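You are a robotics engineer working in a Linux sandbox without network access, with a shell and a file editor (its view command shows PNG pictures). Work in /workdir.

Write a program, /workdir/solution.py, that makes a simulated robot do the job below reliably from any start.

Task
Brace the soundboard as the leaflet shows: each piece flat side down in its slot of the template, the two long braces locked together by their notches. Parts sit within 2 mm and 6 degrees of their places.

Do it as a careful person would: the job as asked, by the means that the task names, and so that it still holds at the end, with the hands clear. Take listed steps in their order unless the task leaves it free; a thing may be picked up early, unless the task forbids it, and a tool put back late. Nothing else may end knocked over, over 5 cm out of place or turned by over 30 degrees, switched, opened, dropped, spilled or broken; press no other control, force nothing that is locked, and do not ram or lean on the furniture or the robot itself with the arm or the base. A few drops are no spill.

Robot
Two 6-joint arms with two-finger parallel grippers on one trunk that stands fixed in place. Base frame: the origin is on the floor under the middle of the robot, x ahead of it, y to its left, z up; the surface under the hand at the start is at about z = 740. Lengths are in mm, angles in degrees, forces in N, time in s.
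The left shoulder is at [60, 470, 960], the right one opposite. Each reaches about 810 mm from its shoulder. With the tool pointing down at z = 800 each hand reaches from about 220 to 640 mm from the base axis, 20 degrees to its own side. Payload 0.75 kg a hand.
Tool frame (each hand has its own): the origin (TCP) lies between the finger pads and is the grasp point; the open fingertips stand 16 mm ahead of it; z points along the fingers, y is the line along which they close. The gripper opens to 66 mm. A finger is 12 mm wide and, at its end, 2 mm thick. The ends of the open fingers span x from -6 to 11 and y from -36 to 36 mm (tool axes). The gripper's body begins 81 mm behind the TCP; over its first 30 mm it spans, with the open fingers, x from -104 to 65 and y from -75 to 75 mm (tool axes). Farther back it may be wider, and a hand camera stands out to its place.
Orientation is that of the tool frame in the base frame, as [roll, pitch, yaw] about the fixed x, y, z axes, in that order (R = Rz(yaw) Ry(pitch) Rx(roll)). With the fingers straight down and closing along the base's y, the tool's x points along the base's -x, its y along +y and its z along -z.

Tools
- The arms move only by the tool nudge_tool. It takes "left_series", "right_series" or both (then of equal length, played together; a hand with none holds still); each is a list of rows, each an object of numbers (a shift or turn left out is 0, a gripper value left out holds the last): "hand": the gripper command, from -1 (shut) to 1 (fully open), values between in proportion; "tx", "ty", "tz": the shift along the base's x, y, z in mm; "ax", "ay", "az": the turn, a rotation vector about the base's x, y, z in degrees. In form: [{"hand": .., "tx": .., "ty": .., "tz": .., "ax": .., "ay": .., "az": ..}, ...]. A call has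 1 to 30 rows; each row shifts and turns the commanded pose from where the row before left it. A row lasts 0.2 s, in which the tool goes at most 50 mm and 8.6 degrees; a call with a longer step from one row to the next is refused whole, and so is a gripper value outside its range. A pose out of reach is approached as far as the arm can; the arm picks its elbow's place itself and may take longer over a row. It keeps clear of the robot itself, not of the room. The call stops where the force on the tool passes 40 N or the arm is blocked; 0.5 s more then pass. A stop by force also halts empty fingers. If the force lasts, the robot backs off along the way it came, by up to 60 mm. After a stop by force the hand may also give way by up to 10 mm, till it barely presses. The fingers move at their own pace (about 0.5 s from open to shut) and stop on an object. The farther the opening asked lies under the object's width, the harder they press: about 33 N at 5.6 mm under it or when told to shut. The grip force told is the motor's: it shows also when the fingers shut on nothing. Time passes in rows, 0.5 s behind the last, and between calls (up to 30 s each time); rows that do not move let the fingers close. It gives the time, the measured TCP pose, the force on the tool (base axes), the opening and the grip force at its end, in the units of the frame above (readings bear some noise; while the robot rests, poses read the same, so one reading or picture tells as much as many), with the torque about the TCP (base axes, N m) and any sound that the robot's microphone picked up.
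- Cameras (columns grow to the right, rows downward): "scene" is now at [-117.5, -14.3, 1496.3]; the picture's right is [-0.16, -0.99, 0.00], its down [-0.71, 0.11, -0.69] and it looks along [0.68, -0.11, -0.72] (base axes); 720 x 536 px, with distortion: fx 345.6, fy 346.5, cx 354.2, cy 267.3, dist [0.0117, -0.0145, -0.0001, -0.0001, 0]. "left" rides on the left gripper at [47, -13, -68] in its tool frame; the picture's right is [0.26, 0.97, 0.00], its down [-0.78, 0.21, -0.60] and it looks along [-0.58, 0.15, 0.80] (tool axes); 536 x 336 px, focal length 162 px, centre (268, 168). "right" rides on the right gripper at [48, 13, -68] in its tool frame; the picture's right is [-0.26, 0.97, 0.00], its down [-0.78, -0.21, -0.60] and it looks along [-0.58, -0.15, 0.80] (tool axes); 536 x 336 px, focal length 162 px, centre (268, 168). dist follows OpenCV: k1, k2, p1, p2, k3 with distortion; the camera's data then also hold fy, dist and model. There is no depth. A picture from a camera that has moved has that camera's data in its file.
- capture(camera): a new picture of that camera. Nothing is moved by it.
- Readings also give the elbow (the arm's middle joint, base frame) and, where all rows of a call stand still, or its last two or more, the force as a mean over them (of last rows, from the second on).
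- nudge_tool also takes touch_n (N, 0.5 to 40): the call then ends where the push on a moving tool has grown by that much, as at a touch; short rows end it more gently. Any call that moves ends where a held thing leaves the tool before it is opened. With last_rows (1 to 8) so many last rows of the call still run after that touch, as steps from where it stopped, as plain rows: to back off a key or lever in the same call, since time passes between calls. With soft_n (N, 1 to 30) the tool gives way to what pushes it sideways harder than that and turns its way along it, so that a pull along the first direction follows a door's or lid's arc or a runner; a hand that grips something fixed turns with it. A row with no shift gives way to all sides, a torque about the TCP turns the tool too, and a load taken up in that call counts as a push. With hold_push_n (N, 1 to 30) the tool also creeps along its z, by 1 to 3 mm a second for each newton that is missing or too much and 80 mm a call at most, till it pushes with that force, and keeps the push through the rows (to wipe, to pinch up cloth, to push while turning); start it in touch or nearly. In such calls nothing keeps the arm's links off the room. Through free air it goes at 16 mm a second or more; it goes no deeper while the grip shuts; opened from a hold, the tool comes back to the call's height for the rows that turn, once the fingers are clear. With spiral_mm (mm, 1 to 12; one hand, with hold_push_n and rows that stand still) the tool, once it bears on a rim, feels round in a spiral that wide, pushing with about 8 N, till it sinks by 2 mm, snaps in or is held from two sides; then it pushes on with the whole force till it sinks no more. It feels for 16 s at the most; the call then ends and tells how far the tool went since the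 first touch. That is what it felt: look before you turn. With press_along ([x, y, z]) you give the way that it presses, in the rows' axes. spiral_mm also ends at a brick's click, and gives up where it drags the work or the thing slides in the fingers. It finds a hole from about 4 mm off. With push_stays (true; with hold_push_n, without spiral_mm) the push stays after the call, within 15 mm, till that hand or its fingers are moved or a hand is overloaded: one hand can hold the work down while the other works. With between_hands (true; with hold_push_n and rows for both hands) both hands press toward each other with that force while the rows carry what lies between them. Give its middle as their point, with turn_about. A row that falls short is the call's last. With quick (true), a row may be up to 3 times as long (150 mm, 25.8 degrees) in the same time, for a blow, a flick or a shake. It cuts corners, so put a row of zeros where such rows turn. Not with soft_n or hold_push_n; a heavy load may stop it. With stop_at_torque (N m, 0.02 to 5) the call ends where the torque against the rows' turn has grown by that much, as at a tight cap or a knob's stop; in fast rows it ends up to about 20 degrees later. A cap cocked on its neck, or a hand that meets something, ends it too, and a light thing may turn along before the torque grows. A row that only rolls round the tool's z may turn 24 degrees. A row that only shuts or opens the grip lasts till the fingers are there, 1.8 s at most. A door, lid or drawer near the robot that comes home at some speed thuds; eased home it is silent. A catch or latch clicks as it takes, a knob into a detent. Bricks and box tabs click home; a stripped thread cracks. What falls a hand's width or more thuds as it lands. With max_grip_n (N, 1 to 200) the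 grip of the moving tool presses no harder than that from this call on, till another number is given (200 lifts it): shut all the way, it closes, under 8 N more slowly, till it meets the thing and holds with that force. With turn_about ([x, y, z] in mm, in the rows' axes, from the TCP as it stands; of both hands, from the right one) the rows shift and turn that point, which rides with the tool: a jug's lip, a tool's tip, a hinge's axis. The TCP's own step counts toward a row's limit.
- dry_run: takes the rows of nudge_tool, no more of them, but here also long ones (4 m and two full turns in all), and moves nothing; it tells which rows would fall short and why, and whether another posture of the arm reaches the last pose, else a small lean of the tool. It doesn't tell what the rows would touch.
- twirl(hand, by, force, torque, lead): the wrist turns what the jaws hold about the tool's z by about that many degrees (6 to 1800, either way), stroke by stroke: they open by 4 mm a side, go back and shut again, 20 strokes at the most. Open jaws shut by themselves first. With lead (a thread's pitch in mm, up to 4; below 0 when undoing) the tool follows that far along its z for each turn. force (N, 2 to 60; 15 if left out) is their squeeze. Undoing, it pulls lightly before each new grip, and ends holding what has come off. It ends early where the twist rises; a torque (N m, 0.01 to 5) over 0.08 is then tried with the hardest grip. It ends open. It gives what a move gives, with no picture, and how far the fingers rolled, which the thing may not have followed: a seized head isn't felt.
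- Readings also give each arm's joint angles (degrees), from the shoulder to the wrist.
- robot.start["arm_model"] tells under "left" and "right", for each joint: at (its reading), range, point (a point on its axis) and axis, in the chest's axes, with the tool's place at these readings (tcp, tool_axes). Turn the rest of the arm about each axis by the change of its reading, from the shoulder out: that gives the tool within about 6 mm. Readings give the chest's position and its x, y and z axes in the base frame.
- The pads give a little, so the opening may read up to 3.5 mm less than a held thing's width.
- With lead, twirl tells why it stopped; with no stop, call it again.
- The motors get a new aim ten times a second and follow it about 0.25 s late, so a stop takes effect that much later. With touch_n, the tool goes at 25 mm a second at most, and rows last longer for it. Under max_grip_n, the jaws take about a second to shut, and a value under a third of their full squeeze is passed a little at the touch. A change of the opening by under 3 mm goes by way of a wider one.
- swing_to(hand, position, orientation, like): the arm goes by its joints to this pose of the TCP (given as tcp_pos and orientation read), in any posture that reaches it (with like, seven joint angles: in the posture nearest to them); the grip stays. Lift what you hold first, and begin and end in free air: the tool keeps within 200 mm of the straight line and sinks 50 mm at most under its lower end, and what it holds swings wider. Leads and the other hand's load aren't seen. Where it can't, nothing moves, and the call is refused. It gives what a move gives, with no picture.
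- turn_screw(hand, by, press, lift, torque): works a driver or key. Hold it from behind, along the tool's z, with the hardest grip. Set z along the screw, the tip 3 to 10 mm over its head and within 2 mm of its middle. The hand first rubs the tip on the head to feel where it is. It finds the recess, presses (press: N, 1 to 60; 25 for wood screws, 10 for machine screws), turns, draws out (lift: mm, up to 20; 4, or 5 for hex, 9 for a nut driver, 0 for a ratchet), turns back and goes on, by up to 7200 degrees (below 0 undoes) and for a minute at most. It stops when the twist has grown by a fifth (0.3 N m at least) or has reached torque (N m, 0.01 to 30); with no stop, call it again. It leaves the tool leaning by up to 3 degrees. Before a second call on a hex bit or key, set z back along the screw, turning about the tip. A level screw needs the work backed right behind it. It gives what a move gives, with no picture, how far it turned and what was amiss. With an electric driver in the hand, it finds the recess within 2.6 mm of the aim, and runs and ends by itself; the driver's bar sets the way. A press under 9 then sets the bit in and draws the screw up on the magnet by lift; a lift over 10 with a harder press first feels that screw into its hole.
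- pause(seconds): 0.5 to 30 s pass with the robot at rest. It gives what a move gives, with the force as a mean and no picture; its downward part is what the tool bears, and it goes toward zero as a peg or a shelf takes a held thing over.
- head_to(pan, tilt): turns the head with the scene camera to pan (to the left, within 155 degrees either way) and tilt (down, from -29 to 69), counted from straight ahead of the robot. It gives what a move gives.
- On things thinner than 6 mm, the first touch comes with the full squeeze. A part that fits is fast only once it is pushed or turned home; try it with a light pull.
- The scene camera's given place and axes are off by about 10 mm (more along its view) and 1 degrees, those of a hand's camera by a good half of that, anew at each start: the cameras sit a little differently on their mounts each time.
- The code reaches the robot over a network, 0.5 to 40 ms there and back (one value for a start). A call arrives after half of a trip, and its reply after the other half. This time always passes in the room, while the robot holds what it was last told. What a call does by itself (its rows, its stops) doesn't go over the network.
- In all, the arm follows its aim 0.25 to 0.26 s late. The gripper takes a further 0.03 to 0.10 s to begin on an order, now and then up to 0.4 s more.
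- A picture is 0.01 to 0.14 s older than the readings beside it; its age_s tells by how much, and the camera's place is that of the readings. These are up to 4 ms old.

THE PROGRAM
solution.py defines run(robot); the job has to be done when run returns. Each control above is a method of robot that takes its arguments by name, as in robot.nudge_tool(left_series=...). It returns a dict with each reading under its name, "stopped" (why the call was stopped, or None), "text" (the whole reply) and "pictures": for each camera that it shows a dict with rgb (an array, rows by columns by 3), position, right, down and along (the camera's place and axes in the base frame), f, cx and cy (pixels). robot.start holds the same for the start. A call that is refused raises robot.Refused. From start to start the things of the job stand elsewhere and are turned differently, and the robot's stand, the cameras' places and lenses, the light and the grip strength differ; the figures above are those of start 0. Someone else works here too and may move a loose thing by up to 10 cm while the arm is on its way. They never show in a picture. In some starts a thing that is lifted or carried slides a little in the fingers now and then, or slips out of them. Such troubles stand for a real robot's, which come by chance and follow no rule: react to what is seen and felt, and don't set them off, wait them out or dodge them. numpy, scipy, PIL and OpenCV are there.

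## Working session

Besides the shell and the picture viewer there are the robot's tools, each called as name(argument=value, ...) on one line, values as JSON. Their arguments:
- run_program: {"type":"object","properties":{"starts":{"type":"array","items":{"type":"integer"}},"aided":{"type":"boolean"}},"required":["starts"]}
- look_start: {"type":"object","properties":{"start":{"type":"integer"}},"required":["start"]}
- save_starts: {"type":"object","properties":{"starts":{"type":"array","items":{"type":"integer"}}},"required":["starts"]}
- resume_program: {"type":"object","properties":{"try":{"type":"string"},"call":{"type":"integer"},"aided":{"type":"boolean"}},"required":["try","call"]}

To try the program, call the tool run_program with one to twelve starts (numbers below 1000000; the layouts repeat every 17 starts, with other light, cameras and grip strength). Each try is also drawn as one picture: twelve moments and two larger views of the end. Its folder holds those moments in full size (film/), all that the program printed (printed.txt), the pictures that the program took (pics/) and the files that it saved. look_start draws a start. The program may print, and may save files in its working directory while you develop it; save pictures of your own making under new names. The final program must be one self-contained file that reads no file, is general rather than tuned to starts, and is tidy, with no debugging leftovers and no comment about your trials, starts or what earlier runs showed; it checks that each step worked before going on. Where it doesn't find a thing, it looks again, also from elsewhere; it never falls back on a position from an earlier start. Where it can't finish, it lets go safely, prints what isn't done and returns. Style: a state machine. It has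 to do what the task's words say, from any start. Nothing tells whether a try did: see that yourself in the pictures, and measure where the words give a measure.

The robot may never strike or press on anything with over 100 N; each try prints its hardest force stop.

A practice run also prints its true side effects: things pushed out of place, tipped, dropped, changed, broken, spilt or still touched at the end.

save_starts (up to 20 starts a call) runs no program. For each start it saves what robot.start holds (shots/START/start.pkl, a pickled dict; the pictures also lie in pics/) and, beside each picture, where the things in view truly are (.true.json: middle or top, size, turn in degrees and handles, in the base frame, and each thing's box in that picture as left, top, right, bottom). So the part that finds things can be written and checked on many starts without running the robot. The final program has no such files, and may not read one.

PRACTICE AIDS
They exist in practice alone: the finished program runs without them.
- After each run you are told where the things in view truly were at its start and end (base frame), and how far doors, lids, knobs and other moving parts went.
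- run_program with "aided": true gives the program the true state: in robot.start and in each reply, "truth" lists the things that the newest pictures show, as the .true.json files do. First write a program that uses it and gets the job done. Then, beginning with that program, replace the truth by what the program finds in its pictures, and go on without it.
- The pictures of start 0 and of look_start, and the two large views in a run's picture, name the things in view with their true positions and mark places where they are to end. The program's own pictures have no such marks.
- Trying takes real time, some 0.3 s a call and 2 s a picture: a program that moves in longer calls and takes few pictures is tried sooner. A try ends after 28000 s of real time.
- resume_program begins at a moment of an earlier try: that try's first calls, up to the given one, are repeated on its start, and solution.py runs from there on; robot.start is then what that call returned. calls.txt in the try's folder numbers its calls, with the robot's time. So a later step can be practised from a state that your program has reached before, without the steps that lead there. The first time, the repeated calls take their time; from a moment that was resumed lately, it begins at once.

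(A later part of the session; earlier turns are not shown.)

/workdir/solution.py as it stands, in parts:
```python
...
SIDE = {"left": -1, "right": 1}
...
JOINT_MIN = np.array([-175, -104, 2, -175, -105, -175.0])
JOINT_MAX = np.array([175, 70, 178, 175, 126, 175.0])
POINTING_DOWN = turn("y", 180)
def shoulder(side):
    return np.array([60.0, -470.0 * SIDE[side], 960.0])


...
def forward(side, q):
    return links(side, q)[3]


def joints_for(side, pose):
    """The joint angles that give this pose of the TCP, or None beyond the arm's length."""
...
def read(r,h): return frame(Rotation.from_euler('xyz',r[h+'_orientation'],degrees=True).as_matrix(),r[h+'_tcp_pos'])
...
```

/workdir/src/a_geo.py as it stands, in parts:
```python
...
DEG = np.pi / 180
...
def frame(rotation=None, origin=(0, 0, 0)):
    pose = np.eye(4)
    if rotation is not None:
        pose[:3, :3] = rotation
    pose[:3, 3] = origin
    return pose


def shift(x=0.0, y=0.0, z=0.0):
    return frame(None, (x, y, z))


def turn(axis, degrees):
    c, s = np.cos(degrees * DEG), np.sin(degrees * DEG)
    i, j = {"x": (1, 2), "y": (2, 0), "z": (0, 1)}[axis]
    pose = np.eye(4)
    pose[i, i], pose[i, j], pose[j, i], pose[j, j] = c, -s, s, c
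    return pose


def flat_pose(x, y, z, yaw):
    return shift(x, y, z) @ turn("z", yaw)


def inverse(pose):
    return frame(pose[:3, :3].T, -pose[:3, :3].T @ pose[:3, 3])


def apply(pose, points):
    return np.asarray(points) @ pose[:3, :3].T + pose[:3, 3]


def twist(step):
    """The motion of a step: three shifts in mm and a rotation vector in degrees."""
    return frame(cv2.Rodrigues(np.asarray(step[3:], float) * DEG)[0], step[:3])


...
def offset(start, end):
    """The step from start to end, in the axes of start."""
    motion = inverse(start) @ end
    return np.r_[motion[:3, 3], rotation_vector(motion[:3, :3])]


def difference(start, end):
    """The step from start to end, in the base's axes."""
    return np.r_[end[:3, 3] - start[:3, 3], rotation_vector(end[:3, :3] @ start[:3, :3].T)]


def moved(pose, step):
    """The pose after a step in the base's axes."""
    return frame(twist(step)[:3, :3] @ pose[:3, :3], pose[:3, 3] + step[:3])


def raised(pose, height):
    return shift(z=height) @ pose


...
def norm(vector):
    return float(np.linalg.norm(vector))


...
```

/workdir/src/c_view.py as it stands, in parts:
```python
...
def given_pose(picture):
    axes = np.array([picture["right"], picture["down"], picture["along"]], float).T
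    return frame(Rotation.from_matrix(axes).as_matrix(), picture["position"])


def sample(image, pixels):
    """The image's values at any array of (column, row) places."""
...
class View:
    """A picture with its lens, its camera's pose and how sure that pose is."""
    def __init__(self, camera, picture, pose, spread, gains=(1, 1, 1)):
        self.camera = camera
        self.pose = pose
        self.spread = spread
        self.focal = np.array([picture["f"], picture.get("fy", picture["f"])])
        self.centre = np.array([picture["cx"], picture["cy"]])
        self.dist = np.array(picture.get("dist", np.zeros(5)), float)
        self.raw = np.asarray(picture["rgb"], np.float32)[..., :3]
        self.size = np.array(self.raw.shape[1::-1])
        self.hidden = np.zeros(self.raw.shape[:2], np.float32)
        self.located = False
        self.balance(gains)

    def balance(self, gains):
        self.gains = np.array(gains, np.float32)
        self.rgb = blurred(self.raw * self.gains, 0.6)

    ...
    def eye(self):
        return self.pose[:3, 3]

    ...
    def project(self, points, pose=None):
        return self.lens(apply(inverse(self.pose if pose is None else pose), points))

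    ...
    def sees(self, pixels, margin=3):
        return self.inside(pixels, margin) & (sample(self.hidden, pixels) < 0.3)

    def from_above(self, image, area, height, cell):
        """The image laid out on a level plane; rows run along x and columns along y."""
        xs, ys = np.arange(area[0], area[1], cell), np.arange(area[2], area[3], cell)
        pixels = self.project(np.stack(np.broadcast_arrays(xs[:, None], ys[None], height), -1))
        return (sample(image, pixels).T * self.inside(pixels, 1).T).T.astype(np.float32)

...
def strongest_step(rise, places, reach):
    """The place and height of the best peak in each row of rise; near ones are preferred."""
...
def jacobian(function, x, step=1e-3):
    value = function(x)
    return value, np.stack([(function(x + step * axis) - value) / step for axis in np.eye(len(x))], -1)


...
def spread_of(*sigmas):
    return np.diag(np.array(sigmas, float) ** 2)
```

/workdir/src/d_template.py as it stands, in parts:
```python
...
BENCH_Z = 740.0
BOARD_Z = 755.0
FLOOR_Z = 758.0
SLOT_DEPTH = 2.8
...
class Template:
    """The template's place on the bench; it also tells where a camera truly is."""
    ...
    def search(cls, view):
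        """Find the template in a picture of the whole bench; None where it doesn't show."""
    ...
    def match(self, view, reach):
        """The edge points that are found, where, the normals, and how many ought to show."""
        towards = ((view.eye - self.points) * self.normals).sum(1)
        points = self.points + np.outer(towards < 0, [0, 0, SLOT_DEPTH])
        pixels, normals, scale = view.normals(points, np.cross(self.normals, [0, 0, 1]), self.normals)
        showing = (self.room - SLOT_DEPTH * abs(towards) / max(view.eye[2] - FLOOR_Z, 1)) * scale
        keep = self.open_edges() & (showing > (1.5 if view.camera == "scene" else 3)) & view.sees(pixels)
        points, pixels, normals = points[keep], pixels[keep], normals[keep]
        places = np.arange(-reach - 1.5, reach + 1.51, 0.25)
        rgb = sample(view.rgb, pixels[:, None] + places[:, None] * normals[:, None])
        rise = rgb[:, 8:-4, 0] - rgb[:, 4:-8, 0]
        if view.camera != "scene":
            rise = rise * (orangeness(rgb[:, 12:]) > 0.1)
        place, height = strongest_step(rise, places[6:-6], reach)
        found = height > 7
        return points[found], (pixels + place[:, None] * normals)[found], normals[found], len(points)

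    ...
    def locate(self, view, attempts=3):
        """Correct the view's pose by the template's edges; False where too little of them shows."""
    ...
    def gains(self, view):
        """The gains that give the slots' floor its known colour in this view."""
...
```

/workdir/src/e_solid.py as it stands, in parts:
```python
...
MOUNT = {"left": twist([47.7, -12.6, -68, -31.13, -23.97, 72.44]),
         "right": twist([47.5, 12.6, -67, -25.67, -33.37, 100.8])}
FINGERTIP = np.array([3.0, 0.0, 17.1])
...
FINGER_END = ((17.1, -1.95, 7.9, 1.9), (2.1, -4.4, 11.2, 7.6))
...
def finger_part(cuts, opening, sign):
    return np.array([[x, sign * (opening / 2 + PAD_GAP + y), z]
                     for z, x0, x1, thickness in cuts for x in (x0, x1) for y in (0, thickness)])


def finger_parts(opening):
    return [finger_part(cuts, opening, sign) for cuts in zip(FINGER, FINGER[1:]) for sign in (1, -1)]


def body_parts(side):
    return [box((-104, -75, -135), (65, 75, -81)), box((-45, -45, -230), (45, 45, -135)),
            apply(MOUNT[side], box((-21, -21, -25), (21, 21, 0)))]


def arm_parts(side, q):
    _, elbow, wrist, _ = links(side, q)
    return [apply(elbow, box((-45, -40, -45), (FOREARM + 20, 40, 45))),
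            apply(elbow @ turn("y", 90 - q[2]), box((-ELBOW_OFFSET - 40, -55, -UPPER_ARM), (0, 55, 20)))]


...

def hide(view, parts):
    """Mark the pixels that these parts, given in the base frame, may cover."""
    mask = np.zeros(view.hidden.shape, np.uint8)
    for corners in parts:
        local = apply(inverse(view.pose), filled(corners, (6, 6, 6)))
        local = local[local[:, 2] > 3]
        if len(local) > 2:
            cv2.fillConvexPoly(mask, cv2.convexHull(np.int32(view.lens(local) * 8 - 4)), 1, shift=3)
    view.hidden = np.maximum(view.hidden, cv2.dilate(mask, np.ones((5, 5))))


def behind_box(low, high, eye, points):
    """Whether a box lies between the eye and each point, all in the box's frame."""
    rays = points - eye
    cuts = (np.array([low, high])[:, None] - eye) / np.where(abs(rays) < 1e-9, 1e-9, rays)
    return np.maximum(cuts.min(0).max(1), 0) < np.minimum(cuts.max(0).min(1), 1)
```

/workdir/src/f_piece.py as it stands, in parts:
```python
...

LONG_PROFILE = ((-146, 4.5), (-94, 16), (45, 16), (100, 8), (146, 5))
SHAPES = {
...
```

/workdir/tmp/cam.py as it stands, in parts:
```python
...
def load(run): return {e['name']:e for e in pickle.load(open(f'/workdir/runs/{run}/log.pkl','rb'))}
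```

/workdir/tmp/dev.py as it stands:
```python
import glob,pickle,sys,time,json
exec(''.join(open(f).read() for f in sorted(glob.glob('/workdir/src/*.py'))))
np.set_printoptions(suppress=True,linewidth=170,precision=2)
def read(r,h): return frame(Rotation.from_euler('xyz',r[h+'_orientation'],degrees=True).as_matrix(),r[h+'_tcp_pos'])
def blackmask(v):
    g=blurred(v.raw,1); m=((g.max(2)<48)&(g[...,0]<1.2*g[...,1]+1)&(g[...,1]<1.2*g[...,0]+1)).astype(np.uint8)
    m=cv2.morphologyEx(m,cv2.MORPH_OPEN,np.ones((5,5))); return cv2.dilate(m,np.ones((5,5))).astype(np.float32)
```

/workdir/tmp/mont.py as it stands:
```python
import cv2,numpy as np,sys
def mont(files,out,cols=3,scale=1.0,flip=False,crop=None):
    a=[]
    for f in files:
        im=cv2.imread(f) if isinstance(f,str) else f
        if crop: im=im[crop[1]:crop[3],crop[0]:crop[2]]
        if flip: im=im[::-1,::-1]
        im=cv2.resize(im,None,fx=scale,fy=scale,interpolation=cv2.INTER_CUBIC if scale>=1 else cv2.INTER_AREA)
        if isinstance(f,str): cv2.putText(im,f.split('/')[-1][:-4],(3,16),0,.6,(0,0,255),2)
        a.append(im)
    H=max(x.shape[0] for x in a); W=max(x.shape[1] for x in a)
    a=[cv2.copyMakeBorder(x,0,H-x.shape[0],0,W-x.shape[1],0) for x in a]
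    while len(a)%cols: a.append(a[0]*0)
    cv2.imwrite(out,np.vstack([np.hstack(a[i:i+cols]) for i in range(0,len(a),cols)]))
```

```bash
cd /workdir && python - <<'E'
import re
s=open('src/f_piece.py').read()
s=s.replace("LONG_PROFILE = ((-146, 4.5), (-94, 16), (45, 16), (100, 8), (146, 5))","LONG_PROFILE = ((-146, 4), (-98.5, 12.1), (-59.5, 10), (-13.5, 16), (96, 16), (146, 4))")
open('src/f_piece.py','w').write(s)
s=open('src/d_template.py').read()
s=s.replace("BOARD_Z = 755.0\nFLOOR_Z = 758.0","BOARD_Z = 752.0\nFLOOR_Z = 755.0")
s=s.replace('''(showing > (1.5 if view.camera == "scene" else 3)) & view.sees(pixels)
''','''(showing > (1.5 if view.camera == "scene" else 3)) & view.sees(pixels)
        keep &= sample(view.covered, pixels) < 0.3
''')
open('src/d_template.py','w').write(s)
s=open('src/c_view.py').read()
s=s.replace('''        self.hidden = np.zeros(self.raw.shape[:2], np.float32)
''','''        self.hidden = np.zeros(self.raw.shape[:2], np.float32)
        self.covered = self.hidden
''')
open('src/c_view.py','w').write(s)
s=open('src/e_solid.py').read()
s=s.replace('''def hide(view, parts):
    """Mark the pixels''','''def shadow(view, parts):
    """The pixels''').replace("    view.hidden = np.maximum(view.hidden, cv2.dilate(mask, np.ones((5, 5))))","    return cv2.dilate(mask, np.ones((5, 5))).astype(np.float32)")
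s=s.replace('''def behind_box(''','''def fingertip_edges(view, opening, reach):
    """Points of the fingertips' outline, where a view posed in the tool's frame shows them, and the normals."""
    found = []
    for sign in (1, -1):
        corners = finger_part(FINGER_END, opening, sign)
        pixels = view.project(corners)
        hull = ConvexHull(pixels).vertices
        for a, b in zip(hull, np.roll(hull, -1)):
            length = norm(pixels[b] - pixels[a])
            if min(a, b) > 3 or a ^ b not in (1, 2, 4) or length < 5:
                continue
            points = corners[a] + np.linspace(0.2, 0.8, int(length / 2))[:, None] * (corners[b] - corners[a])
            normal = (pixels[b] - pixels[a])[::-1] * [1, -1] / length
            places = np.arange(-reach - 1, reach + 1.01, 0.25)
            green = sample(view.rgb[..., 1], view.project(points)[:, None] + places[:, None] * normal)
            place, height = strongest_step(green[:, 4:] - green[:, :-4], places[2:-2], reach)
            found += [(p, view.project(p) + d * normal, normal) for p, d in zip(points[height > 8], place[height > 8])]
    return [np.array(column) for column in zip(*found)] if len(found) > 15 else None


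def behind_box(''')
open('src/e_solid.py','w').write(s)
E
cat > src/g_arm.py <<'E'
# ----------------------------------------------------------------------------
# An arm. Its readings are off by a shift of its base, a turn of each joint and
# a slip of the camera's mount; these are learnt from views of the template.
# ----------------------------------------------------------------------------

ERROR_SIZE = np.r_[10, 10, 4, [3] * 6, [4] * 3, [0.6] * 3]
MODEL_SPREAD = spread_of(0.6, 0.6, 0.6, 0.17, 0.17, 0.17)
SAG = np.array([0, -1.1, -0.45, 0, 0, 0])
DEAD_BAND = np.array([0.13, 0.65, 0.36, 0.1, 0.15, 0.2])
STIFFNESS = np.array([1.0, 1.7, 1.7, 0.5, 0.5, 0.2])
ROW_SHIFT, ROW_TURN, MOST_ROWS = 45.0, 8.0, 30
FULLY_OPEN = 66.0


class Trouble(Exception):
    """A step didn't work."""


class Arm:
    def __init__(self, rig, side):
        self.rig, self.side = rig, side
        self.error, self.doubt = np.zeros(15), np.diag(ERROR_SIZE ** 2)
        self.sightings, self.fingertips = [], None
        self.correction = np.eye(4)
        self.leads = SAG + np.outer([-1, 1], DEAD_BAND)
        self.command = forward(side, self.q + SAG)

    def reading(self, name):
        return self.rig.reading[f"{self.side}_{name}"]

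    @property
    def opening(self):
        return self.reading("opening")

    @property
    def read_pose(self):
        rotation = Rotation.from_euler("xyz", self.reading("orientation"), degrees=True).as_matrix()
        return frame(rotation, self.reading("tcp_pos"))

    @property
    def q(self):
        rounded, exact = np.delete(self.reading("joint angles"), 2), joints_for(self.side, self.read_pose)
        return exact if exact is not None and abs(exact - rounded).max() < 1 else rounded

    def tool_at(self, q, error=None):
        error = self.error if error is None else error
        return shift(*error[:3]) @ forward(self.side, q + error[3:9])

    def mount(self, error=None):
        return MOUNT[self.side] @ twist((self.error if error is None else error)[9:])

    def camera_at(self, q, error=None):
        return self.tool_at(q, error) @ self.mount(error)

    @property
    def pose(self):
        """Where the tool truly is."""
        return self.correction @ self.tool_at(self.q)

    def joints(self, pose, margin=0.0):
        """The readings with which the tool truly stands at this pose; None out of reach."""
        q = joints_for(self.side, shift(*-self.error[:3]) @ inverse(self.correction) @ pose)
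        if q is None:
            return None
        q = q - self.error[3:9]
        room = np.r_[(JOINT_MAX - q)[[1, 5]] * (2, 0.3), (q - JOINT_MIN)[5] * 0.3, q[2] - 20, q[4] - 12,
                     70 - abs(q[3]), 160 - q[2], 122 - q[4], 100 - abs(q[0])]
        return q if room.min() > margin else None

    def camera_spread(self):
        q = self.q
        camera = self.camera_at(q)
        slope = jacobian(lambda error: offset(camera, self.camera_at(q, error)), self.error)[1]
        return 2 * (slope @ self.doubt @ slope.T + MODEL_SPREAD)

    def learn(self, view):
        """Take a view that the template has located into the model of the arm's errors."""
        if (np.sqrt(np.diag(view.spread)) < [0.7, 0.7, 0.7, 0.2, 0.2, 0.2]).all():
            weights = np.linalg.cholesky(np.linalg.inv(view.spread + MODEL_SPREAD)).T
            apart = [sighting for sighting in self.sightings if abs(sighting[0] - view.q).max() > 4]
            self.sightings = apart + [(view.q, view.pose, weights)]
            self.refit()

    def refit(self):
        def misses(error):
            parts = [weights @ offset(seen, self.camera_at(q, error)) for q, seen, weights in self.sightings]
            if self.fingertips:
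                view, points, pixels, normals = self.fingertips
                parts.append(((view.project(points, self.mount(error)) - pixels) * normals).sum(1) / 0.6)
            return np.concatenate(parts)

        prior = np.diag(ERROR_SIZE ** -2.0)
        for rounds in range(3 if len(self.sightings) < 8 else 1):
            value, slope = jacobian(misses, self.error)
            weight = 1 / (1 + (value / 3) ** 2) if rounds or len(self.sightings) >= 8 else np.ones(len(value))
            self.doubt = np.linalg.inv((slope.T * weight) @ slope + prior)
            self.error = self.error - self.doubt @ (slope.T @ (weight * value) + prior @ self.error)

    def find_fingertips(self, views):
        """Learn the camera's mount from the fingertips, which stand still while the background changes."""
        view = copy.copy(views[0])
        view.rgb = np.percentile([each.rgb for each in views], 80, axis=0).astype(np.float32)
        for reach in (8, 5, 3, 2):
            view.pose = self.mount()
            edges = fingertip_edges(view, self.opening, reach)
            if edges:
                self.fingertips = (view, *edges)
                self.refit()

    def adopt(self, view):
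        """Trust this view of the arm's own camera over the model, while the arm stays near."""
        self.correction = view.pose @ inverse(self.camera_at(view.q))

    def parts(self):
        pose = self.pose
        return ([apply(pose, part) for part in finger_parts(self.opening) + body_parts(self.side)]
                + [part + self.error[:3] for part in arm_parts(self.side, self.q + self.error[3:9])])

    # Moving

    def play(self, commands, **options):
        """Command these poses row by row; the reason where the robot stopped."""
        rows, last = [], self.command
        for command in commands:
            step = difference(last, command)
            count = int(np.ceil(max(norm(step[:3]) / ROW_SHIFT, norm(step[3:]) / ROW_TURN, 1)))
            rows += [dict(zip(("tx", "ty", "tz", "ax", "ay", "az"), map(float, step / count)))] * count
            last = command
        for first in range(0, len(rows), MOST_ROWS):
            stopped = self.rig.call("nudge_tool", **{f"{self.side}_series": rows[first:first + MOST_ROWS]}, **options)
            if stopped:
                self.command = self.read_pose if "measured one" in stopped else forward(self.side, self.q + SAG)
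                return stopped
        self.command = last
        return None

    def loaded(self, q, force):
        """How far the joints' aims must lead for the tool to push with this force."""
        tip = apply(forward(self.side, q), FINGERTIP)
        slope = jacobian(lambda angles: apply(forward(self.side, angles), FINGERTIP) - tip, q)[1]
        return slope.T @ np.asarray(force, float) / 1000 / DEG / STIFFNESS

    def follow(self, path, force=None, settle=1):
        """Go along joint readings. Each aim leads by what the joint's friction takes up."""
        path = np.array([self.q, *path])
        ways = np.zeros(6, int)
        commands = []
        for i in range(1, len(path)):
            ahead = path[min(i + 2, len(path) - 1)] - path[max(i - 2, 0)]
            ways = np.where(abs(ahead) > 0.03, np.sign(ahead), ways).astype(int)
            lead = np.where(ways == 0, self.leads.mean(0), np.where(ways > 0, self.leads[1], self.leads[0]))
            if force is not None:
                lead = lead + self.loaded(path[i], force)
            aim = np.clip(path[i] + lead, JOINT_MIN + [0, 0, 12, 0, 0, 0.5], JOINT_MAX - 0.2)
            commands.append(forward(self.side, aim))
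        stopped = self.play(commands + commands[-1:] * settle)
        if stopped:
            raise Trouble(f"the {self.side} arm was stopped: {stopped}")
        return ways

    def move(self, path):
        """Follow a path through free air, and learn the joints' leads from how it ends."""
        far = abs(path[-1] - self.q).max() > 8
        ways = self.follow(path)
        short = np.clip(path[-1] - self.q, -1, 1)
        self.leads += short * (np.array([ways < 0, ways > 0]) | (far & (ways != 0)))
        width = np.clip(self.leads[1] - self.leads[0], 0.6 * DEAD_BAND, 3.2 * DEAD_BAND)
        self.leads = np.where(ways > 0, self.leads[1] - np.outer([1, 0], width), self.leads[0] + np.outer([0, 1], width))

    def line(self, pose, pace):
        """Joint readings along the straight way to a pose, pace mm to a row."""
        start = self.pose
        step = difference(start, pose)
        count = int(np.ceil(max(norm(step[:3]), 3 * norm(step[3:])) / pace)) + 1
        path = [self.joints(moved(start, step * part), -3) for part in eased(count)]
        if any(q is None for q in path):
            raise Trouble(f"the {self.side} arm can't reach there")
        return path

    def glide(self, pose, pace=8.0, within=None, tries=5):
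        """Go straight to a pose; with within, correct till the fingertips are that near."""
        self.move(self.line(pose, pace))
        for _ in range(tries if within else 0):
            miss = difference(self.pose @ shift(*FINGERTIP), pose @ shift(*FINGERTIP))
            if norm(miss[:3]) < within and norm(miss[3:]) < 0.5 * within:
                break
            self.move(self.line(pose, pace))

    def set_fingers(self, opening, **options):
        row = {"hand": float(np.clip(2 * opening / FULLY_OPEN - 1, -1, 1))}
        self.rig.call("nudge_tool", **{f"{self.side}_series": [row, {"tx": 0}, {"tx": 0}]}, **options)

    def swing(self, q):
        """Go by the joints to these readings; this also fixes the commanded pose anew."""
        command = forward(self.side, q + self.leads.mean(0))
        stopped = self.rig.call("swing_to", hand=self.side, position=command[:3, 3].tolist(),
                                orientation=Rotation.from_matrix(command[:3, :3]).as_euler("xyz", True).tolist(),
                                like=np.insert(q, 2, 0).tolist())
        self.command = forward(self.side, self.q + SAG) if stopped else command
        self.correction = np.eye(4)


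def eased(count):
    """The shares of a way after each of so many rows, slow at both ends."""
    time = np.arange(1, count + 1) / count
    return time - 0.8 * np.sin(2 * np.pi * time) / (2 * np.pi)


def tool_pose(tip, heading, pitch=0.0, lean=0.0):
    """The tool with its fingertips at tip. Its camera looks toward heading, where pitch turns the fingers too;
    lean turns them to the left of that."""
    return flat_pose(*tip, heading) @ turn("x", lean) @ turn("y", -pitch) @ POINTING_DOWN @ shift(*-FINGERTIP)


E
sed -i '1i import copy\n' src/a_geo.py
cat > tmp/exp1.py <<'E'
import pickle
class Rig:
    def __init__(self, robot):
        self.robot, self.reading = robot, robot.start
        self.arms = {s: Arm(self, s) for s in SIDE}
    def call(self, name, **arguments):
        self.reading = getattr(self.robot, name)(**arguments)
        if self.reading["stopped"]: print("STOP", self.reading["stopped"], self.reading["text"][:500])
        return self.reading["stopped"] and self.reading["text"]
    def look(self, side):
        arm = self.arms[side]
        pic = self.robot.capture(camera=side)["pictures"][side]
        view = View(side, pic, arm.camera_at(arm.q), arm.camera_spread()); view.q = arm.q
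        view.hidden = shadow(view, [apply(arm.tool_at(arm.q), p) for p in finger_parts(arm.opening)])
        model = view.pose
        if self.template.locate(view, 3 if len(arm.sightings) < 4 else 1): arm.learn(view)
        LOG.append(dict(cam=side, pic=pic, q=view.q, pose=view.pose, spread=view.spread, located=view.located, opening=arm.opening))
        if VERB: print(side, view.located, getattr(view, "quality", 0), offset(model, view.pose))
        return view
LOG = []
def run(robot):
    global VERB
    np.set_printoptions(precision=2, suppress=True, linewidth=200)
    rig = Rig(robot); VERB = False
    for s, arm in rig.arms.items():
        arm.swing(arm.joints(tool_pose((300, -460 * SIDE[s], 985), 0)))
    pic = robot.capture(camera="scene")["pictures"]["scene"]
    scene = View("scene", pic, given_pose(pic), None)
    rig.template = T = Template.search(scene)
    LOG.append(dict(cam="scene", pic=pic, pose=scene.pose, T=T.pose))
    def go(arm, pose):
        q0, q1 = arm.q, arm.joints(pose)
        if q1 is None: print("unreachable"); return False
        n = int(abs(q1 - q0).max() / 5) + 3
        path = [q0 + (q1 - q0) * t for t in eased(n)]
        for i, q in enumerate(path):
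            p = arm.tool_at(q); low = min(arm.pose[2, 3], pose[2, 3])
            if p[2, 3] < low and arm.joints(raised(p, low - p[2, 3])) is not None: path[i] = arm.joints(raised(p, low - p[2, 3]))
        arm.move(path); return True
    for s, arm in rig.arms.items():
        sh = shoulder(s); d = T.pose[:3, 3] - sh; az = np.arctan2(d[1], d[0]) / DEG; views = []
        for a, r, z, hd, p, l in ((0, 560, 900, 0, 10, 0), (-12, 620, 860, 0, 25, 0), (10, 540, 840, -60, 0, -10), (-10, 540, 840, 60, 0, 10), (0, 660, 830, 0, 35, 0), (0, 470, 900, 0, 15, 15), (0, 570, 830, 140 * SIDE[s], 0, 0)):
            tip = sh + r * np.array([np.cos((az + a) * DEG), np.sin((az + a) * DEG), 0]); tip[2] = z
            if go(arm, tool_pose(tip, az + hd, p, l)): views.append(rig.look(s))
        e0 = arm.error.copy(); arm.find_fingertips(views)
        v, pts, px, nn = arm.fingertips
        print(s, len(arm.sightings), arm.error, "finger d", (arm.error - e0)[9:], len(pts), np.std(((v.project(pts, arm.mount()) - px) * nn).sum(1)).round(2))
        o = T.pose[:3, 3]
        for x, y, z, hd in ((-60, 370, 880, 0), (60, 370, 880, 0), (0, 450, 820, -70), (-100, 300, 800, 0)) if s == "left" else ((-90, -340, 880, 0), (40, -340, 880, 0), (-30, -420, 820, 70), (-80, -300, 800, -20), (-60, -330, 800, 150)):
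            if go(arm, tool_pose((o[0] + x, o[1] + y, z), hd, 10)): rig.look(s)
        LOG.append(dict(cam="cal", side=s, error=arm.error, doubt=arm.doubt))
        go(arm, tool_pose((300, -460 * SIDE[s], 985), 0))
    pickle.dump(LOG, open("log.pkl", "wb"))
E
cat src/*.py tmp/exp1.py > solution.py
```

```text
(no output)
```

run_program(starts=[6,7,10,14])

```text
start 6: the program ran to its end; ended at 146 s after 59 calls; force stops 0; side effects: none; picture: runs/009_start6/film.png
truly, at the start (base frame, mm): notched long brace middle [523.0, 285.0, 748.0], turned 1.0 degrees; lapped long brace middle [524.0, 330.0, 748.0], turned 0.0 degrees; thick cross bar middle [382.0, -467.0, 748.0], turned 87.0 degrees; long tone bar middle [520.0, 372.0, 746.0], turned 1.0 degrees; short tone bar middle [542.0, 450.0, 746.0], turned -51.0 degrees; finger brace middle [689.0, -294.0, 745.0], turned 125.0 degrees; finger brace middle [569.0, -278.0, 745.0], turned -14.0 degrees; finger brace middle [624.0, -366.0, 745.0], turned 164.0 degrees; finger brace middle [628.0, -489.0, 745.0], turned 74.0 degrees; bridge plate middle [537.0, -356.0, 752.0], turned 36.0 degrees; flat neck brace middle [492.0, -434.0, 757.0], turned 9.0 degrees; ribbed rest middle [487.0, -404.0, 747.0], turned -81.0 degrees
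truly, at the end (base frame, mm): notched long brace middle [523.0, 285.0, 748.0], turned 1.0 degrees; lapped long brace middle [524.0, 330.0, 748.0], turned 0.0 degrees; thick cross bar middle [382.0, -467.0, 748.0], turned 87.0 degrees; long tone bar middle [520.0, 372.0, 746.0], turned 1.0 degrees; short tone bar middle [542.0, 450.0, 746.0], turned -51.0 degrees; finger brace middle [689.0, -294.0, 745.0], turned 125.0 degrees; finger brace middle [569.0, -278.0, 745.0], turned -14.0 degrees; finger brace middle [624.0, -366.0, 745.0], turned 164.0 degrees; finger brace middle [628.0, -489.0, 745.0], turned 74.0 degrees; bridge plate middle [537.0, -356.0, 752.0], turned 36.0 degrees; flat neck brace middle [492.0, -434.0, 757.0], turned 9.0 degrees; ribbed rest middle [487.0, -404.0, 747.0], turned -81.0 degrees
left 7 [ 3.49  0.49  2.58 -0.31  0.09 -0.1   2.51 -0.93  3.88 -1.32 -0.13 -7.31 -0.24  0.11  0.38] finger d [ 0.22  0.88 -0.56 -0.01 -0.22  0.27] 49 0.22
right 7 [-0.25 -4.33  1.12 -1.72  0.02 -0.03  3.72  0.26 -1.71 -3.8  -1.19  4.47  0.3  -0.28  0.31] finger d [ 0.33 -0.08  0.1   0.   -0.22  0.32] 60 0.11

start 7: the program ran to its end; ended at 145 s after 60 calls; force stops 0; side effects: none; picture: runs/009_start7/film.png
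truly, at the start (base frame, mm): notched long brace middle [473.0, 201.0, 748.0], turned -1.0 degrees; lapped long brace middle [440.0, 228.0, 748.0], turned 0.0 degrees; thick cross bar middle [391.0, -399.0, 748.0], turned -29.0 degrees; long tone bar middle [442.0, 266.0, 746.0], turned 6.0 degrees; short tone bar middle [394.0, 322.0, 746.0], turned -12.0 degrees; finger brace middle [542.0, -357.0, 745.0], turned -25.0 degrees; finger brace middle [574.0, -433.0, 745.0], turned 17.0 degrees; finger brace middle [480.0, -518.0, 745.0], turned 175.0 degrees; finger brace middle [376.0, -599.0, 745.0], turned -158.0 degrees; bridge plate middle [320.0, -417.0, 753.0], turned -104.0 degrees; flat neck brace middle [335.0, -502.0, 757.0], turned -29.0 degrees; ribbed rest middle [350.0, -475.0, 747.0], turned -119.0 degrees
truly, at the end (base frame, mm): notched long brace middle [473.0, 201.0, 748.0], turned -1.0 degrees; lapped long brace middle [440.0, 228.0, 748.0], turned 0.0 degrees; thick cross bar middle [391.0, -399.0, 748.0], turned -29.0 degrees; long tone bar middle [442.0, 266.0, 746.0], turned 6.0 degrees; short tone bar middle [394.0, 322.0, 746.0], turned -12.0 degrees; finger brace middle [542.0, -357.0, 745.0], turned -25.0 degrees; finger brace middle [574.0, -433.0, 745.0], turned 17.0 degrees; finger brace middle [480.0, -518.0, 745.0], turned 175.0 degrees; finger brace middle [376.0, -599.0, 745.0], turned -158.0 degrees; bridge plate middle [320.0, -417.0, 753.0], turned -104.0 degrees; flat neck brace middle [335.0, -502.0, 757.0], turned -29.0 degrees; ribbed rest middle [350.0, -475.0, 747.0], turned -119.0 degrees; wide pickup ring middle [440.0, 718.0, 743.0], turned -90.0 degrees; slim pickup ring middle [440.0, 790.0, 743.0], turned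 -90.0 degrees
left 5 [ 6.34 -6.43  3.53  1.27  0.15 -0.27 -1.99 -1.25  1.57  0.8  -0.92 -0.9   0.14  0.56 -0.34] finger d [-0.47  0.83 -0.15 -0.01  0.29 -0.41] 54 0.16
right 6 [-1.73 -4.85 -0.68 -0.79 -0.29  0.15  0.66 -1.2  -3.07  7.   -0.46 -4.73 -0.39 -0.21  0.17] finger d [ 0.44  0.31 -0.24  0.   -0.28  0.4 ] 53 0.24

start 10: the program ran to its end; ended at 147 s after 59 calls; force stops 0; side effects: none; picture: runs/009_start10/film.png
truly, at the start (base frame, mm): notched long brace middle [491.0, 174.0, 748.0], turned 2.0 degrees; lapped long brace middle [527.0, 231.0, 748.0], turned 3.0 degrees; thick cross bar middle [563.0, -606.0, 748.0], turned -4.0 degrees; long tone bar middle [466.0, 269.0, 746.0], turned 0.0 degrees; short tone bar middle [522.0, 344.0, 746.0], turned -155.0 degrees; finger brace middle [654.0, -378.0, 745.0], turned -149.0 degrees; finger brace middle [546.0, -447.0, 745.0], turned -35.0 degrees; finger brace middle [541.0, -386.0, 745.0], turned -47.0 degrees; finger brace middle [615.0, -538.0, 745.0], turned 49.0 degrees; bridge plate middle [409.0, -372.0, 753.0], turned -35.0 degrees; flat neck brace middle [401.0, -460.0, 757.0], turned -30.0 degrees; ribbed rest middle [417.0, -433.0, 747.0], turned -120.0 degrees
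truly, at the end (base frame, mm): notched long brace middle [491.0, 174.0, 748.0], turned 2.0 degrees; lapped long brace middle [527.0, 231.0, 748.0], turned 3.0 degrees; thick cross bar middle [563.0, -606.0, 748.0], turned -4.0 degrees; long tone bar middle [466.0, 269.0, 746.0], turned 0.0 degrees; short tone bar middle [522.0, 344.0, 746.0], turned -155.0 degrees; finger brace middle [654.0, -378.0, 745.0], turned -149.0 degrees; finger brace middle [546.0, -447.0, 745.0], turned -35.0 degrees; finger brace middle [541.0, -386.0, 745.0], turned -47.0 degrees; finger brace middle [615.0, -538.0, 745.0], turned 49.0 degrees; bridge plate middle [409.0, -372.0, 753.0], turned -35.0 degrees; flat neck brace middle [401.0, -460.0, 757.0], turned -30.0 degrees; ribbed rest middle [417.0, -433.0, 747.0], turned -120.0 degrees; silver pickup middle [378.0, 718.0, 751.0], turned -90.0 degrees; wide pickup ring middle [490.0, 718.0, 743.0], turned -90.0 degrees; slim white pickup middle [378.0, 790.0, 751.0], turned -90.0 degrees
left 5 [ 8.48  0.   -0.04  1.62  0.1  -0.1  -2.83  0.08  1.02  1.31  1.56 -6.11  0.42  0.18  0.03] finger d [-0.56  1.85 -1.42 -0.02 -0.02 -0.02] 49 0.15
right 7 [-3.23  4.1   0.15 -0.95 -0.27  0.41 -0.12 -0.16  2.57  4.91 -2.34  4.31 -0.05 -0.05  1.01] finger d [ 0.5  -0.33  0.25  0.01 -0.46  0.64] 59 0.25

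start 14: the program ran to its end; ended at 148 s after 59 calls; force stops 0; side effects: none; picture: runs/009_start14/film.png
truly, at the start (base frame, mm): notched long brace middle [549.0, 242.0, 748.0], turned 4.0 degrees; lapped long brace middle [549.0, 280.0, 748.0], turned -1.0 degrees; thick cross bar middle [469.0, -321.0, 748.0], turned 1.0 degrees; long tone bar middle [538.0, 335.0, 746.0], turned 2.0 degrees; short tone bar middle [548.0, 454.0, 746.0], turned 38.0 degrees; finger brace middle [699.0, -312.0, 745.0], turned 45.0 degrees; finger brace middle [617.0, -340.0, 745.0], turned -8.0 degrees; finger brace middle [677.0, -377.0, 745.0], turned -163.0 degrees; finger brace middle [584.0, -381.0, 745.0], turned 31.0 degrees; bridge plate middle [518.0, -369.0, 753.0], turned 93.0 degrees; flat neck brace middle [471.0, -438.0, 757.0], turned 1.0 degrees; ribbed rest middle [471.0, -407.0, 747.0], turned -89.0 degrees
truly, at the end (base frame, mm): notched long brace middle [549.0, 242.0, 748.0], turned 4.0 degrees; lapped long brace middle [549.0, 280.0, 748.0], turned -1.0 degrees; thick cross bar middle [469.0, -321.0, 748.0], turned 1.0 degrees; long tone bar middle [538.0, 335.0, 746.0], turned 2.0 degrees; short tone bar middle [548.0, 454.0, 746.0], turned 38.0 degrees; finger brace middle [699.0, -312.0, 745.0], turned 45.0 degrees; finger brace middle [617.0, -340.0, 745.0], turned -8.0 degrees; finger brace middle [677.0, -377.0, 745.0], turned -163.0 degrees; finger brace middle [584.0, -381.0, 745.0], turned 31.0 degrees; bridge plate middle [518.0, -369.0, 753.0], turned 93.0 degrees; flat neck brace middle [471.0, -438.0, 757.0], turned 1.0 degrees; ribbed rest middle [471.0, -407.0, 747.0], turned -89.0 degrees; silver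 pickup middle [428.0, 768.0, 751.0], turned -90.0 degrees
left 5 [11.19 -5.03  1.08  0.69 -0.08  0.15 -1.54 -1.21 -4.14  5.4  -5.81  9.09  0.16 -0.41 -0.01] finger d [ 0.06  0.85 -0.38 -0.01 -0.1   0.13] 64 0.14
right 7 [-0.31 -4.76  0.3  -1.08 -0.04 -0.15  2.19 -2.38 -1.13  2.22  0.44  5.72 -0.18 -0.22 -0.23] finger d [ 0.    0.    0.22 -0.   -0.    0.03] 60 0.21
```

```bash
cd /workdir/tmp && cat > t15.py <<'E'
from dev import *
from mont import mont
ims=[]
for s in (6,7,10,14):
    L=pickle.load(open(f'../runs/009_start{s}/log.pkl','rb')); e=L[0]
    v=View('scene',e['pic'],e['pose'],None); T=Template(e['T']); g=T.gains(v); print(s,g,[T.gains(View(k['cam'],k['pic'],k['pose'],None)) for k in L if k['cam'] in SIDE and k['located']][::4]); v.balance(g)
    o=e['T'][:3,3]
    ims.append(v.from_above(v.raw*g,(o[0]-260,o[0]+300,o[1]-700,o[1]+700),748,1.75)[::-1,::-1,::-1].clip(0,255).astype('uint8').copy())
    k=[k for k in L if k['cam']=='right'][-5]; v=View('right',k['pic'],k['pose'],None)
    ims.append(v.from_above(v.raw,(o[0]-260,o[0]+60,o[1]-700,o[1]+100),748,1)[::-1,::-1,::-1].clip(0,255).astype('uint8').copy())
mont(ims,'v.png',cols=2)
E
python t15.py
```

```text
6 [0.98 0.85 0.73] [array([0.9 , 0.88, 0.88]), array([1.02, 1.03, 1.03]), array([0.88, 0.85, 0.87]), array([0.9 , 0.87, 0.82]), array([0.83, 0.8 , 0.74]), array([1.23, 1.04, 0.82])]
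7 [1.19 1.08 0.89] [array([1.06, 0.93, 0.77]), array([1.06, 0.94, 0.78]), None, array([1.37, 1.36, 1.22]), array([1.02, 0.99, 0.86]), array([1.05, 1.04, 0.96])]
10 [0.92 0.82 0.71] [array([0.9 , 0.84, 0.77]), array([1.02, 0.98, 0.92]), array([0.86, 0.8 , 0.74]), array([0.81, 0.78, 0.7 ]), array([0.81, 0.79, 0.71]), array([0.76, 0.73, 0.7 ])]
14 [1.15 1.06 0.91] [array([1.14, 1.15, 1.12]), array([1.19, 1.22, 1.22]), None, array([1.25, 1.23, 1.15]), array([1.24, 1.22, 1.11]), array([1.62, 1.38, 1.04])]
```

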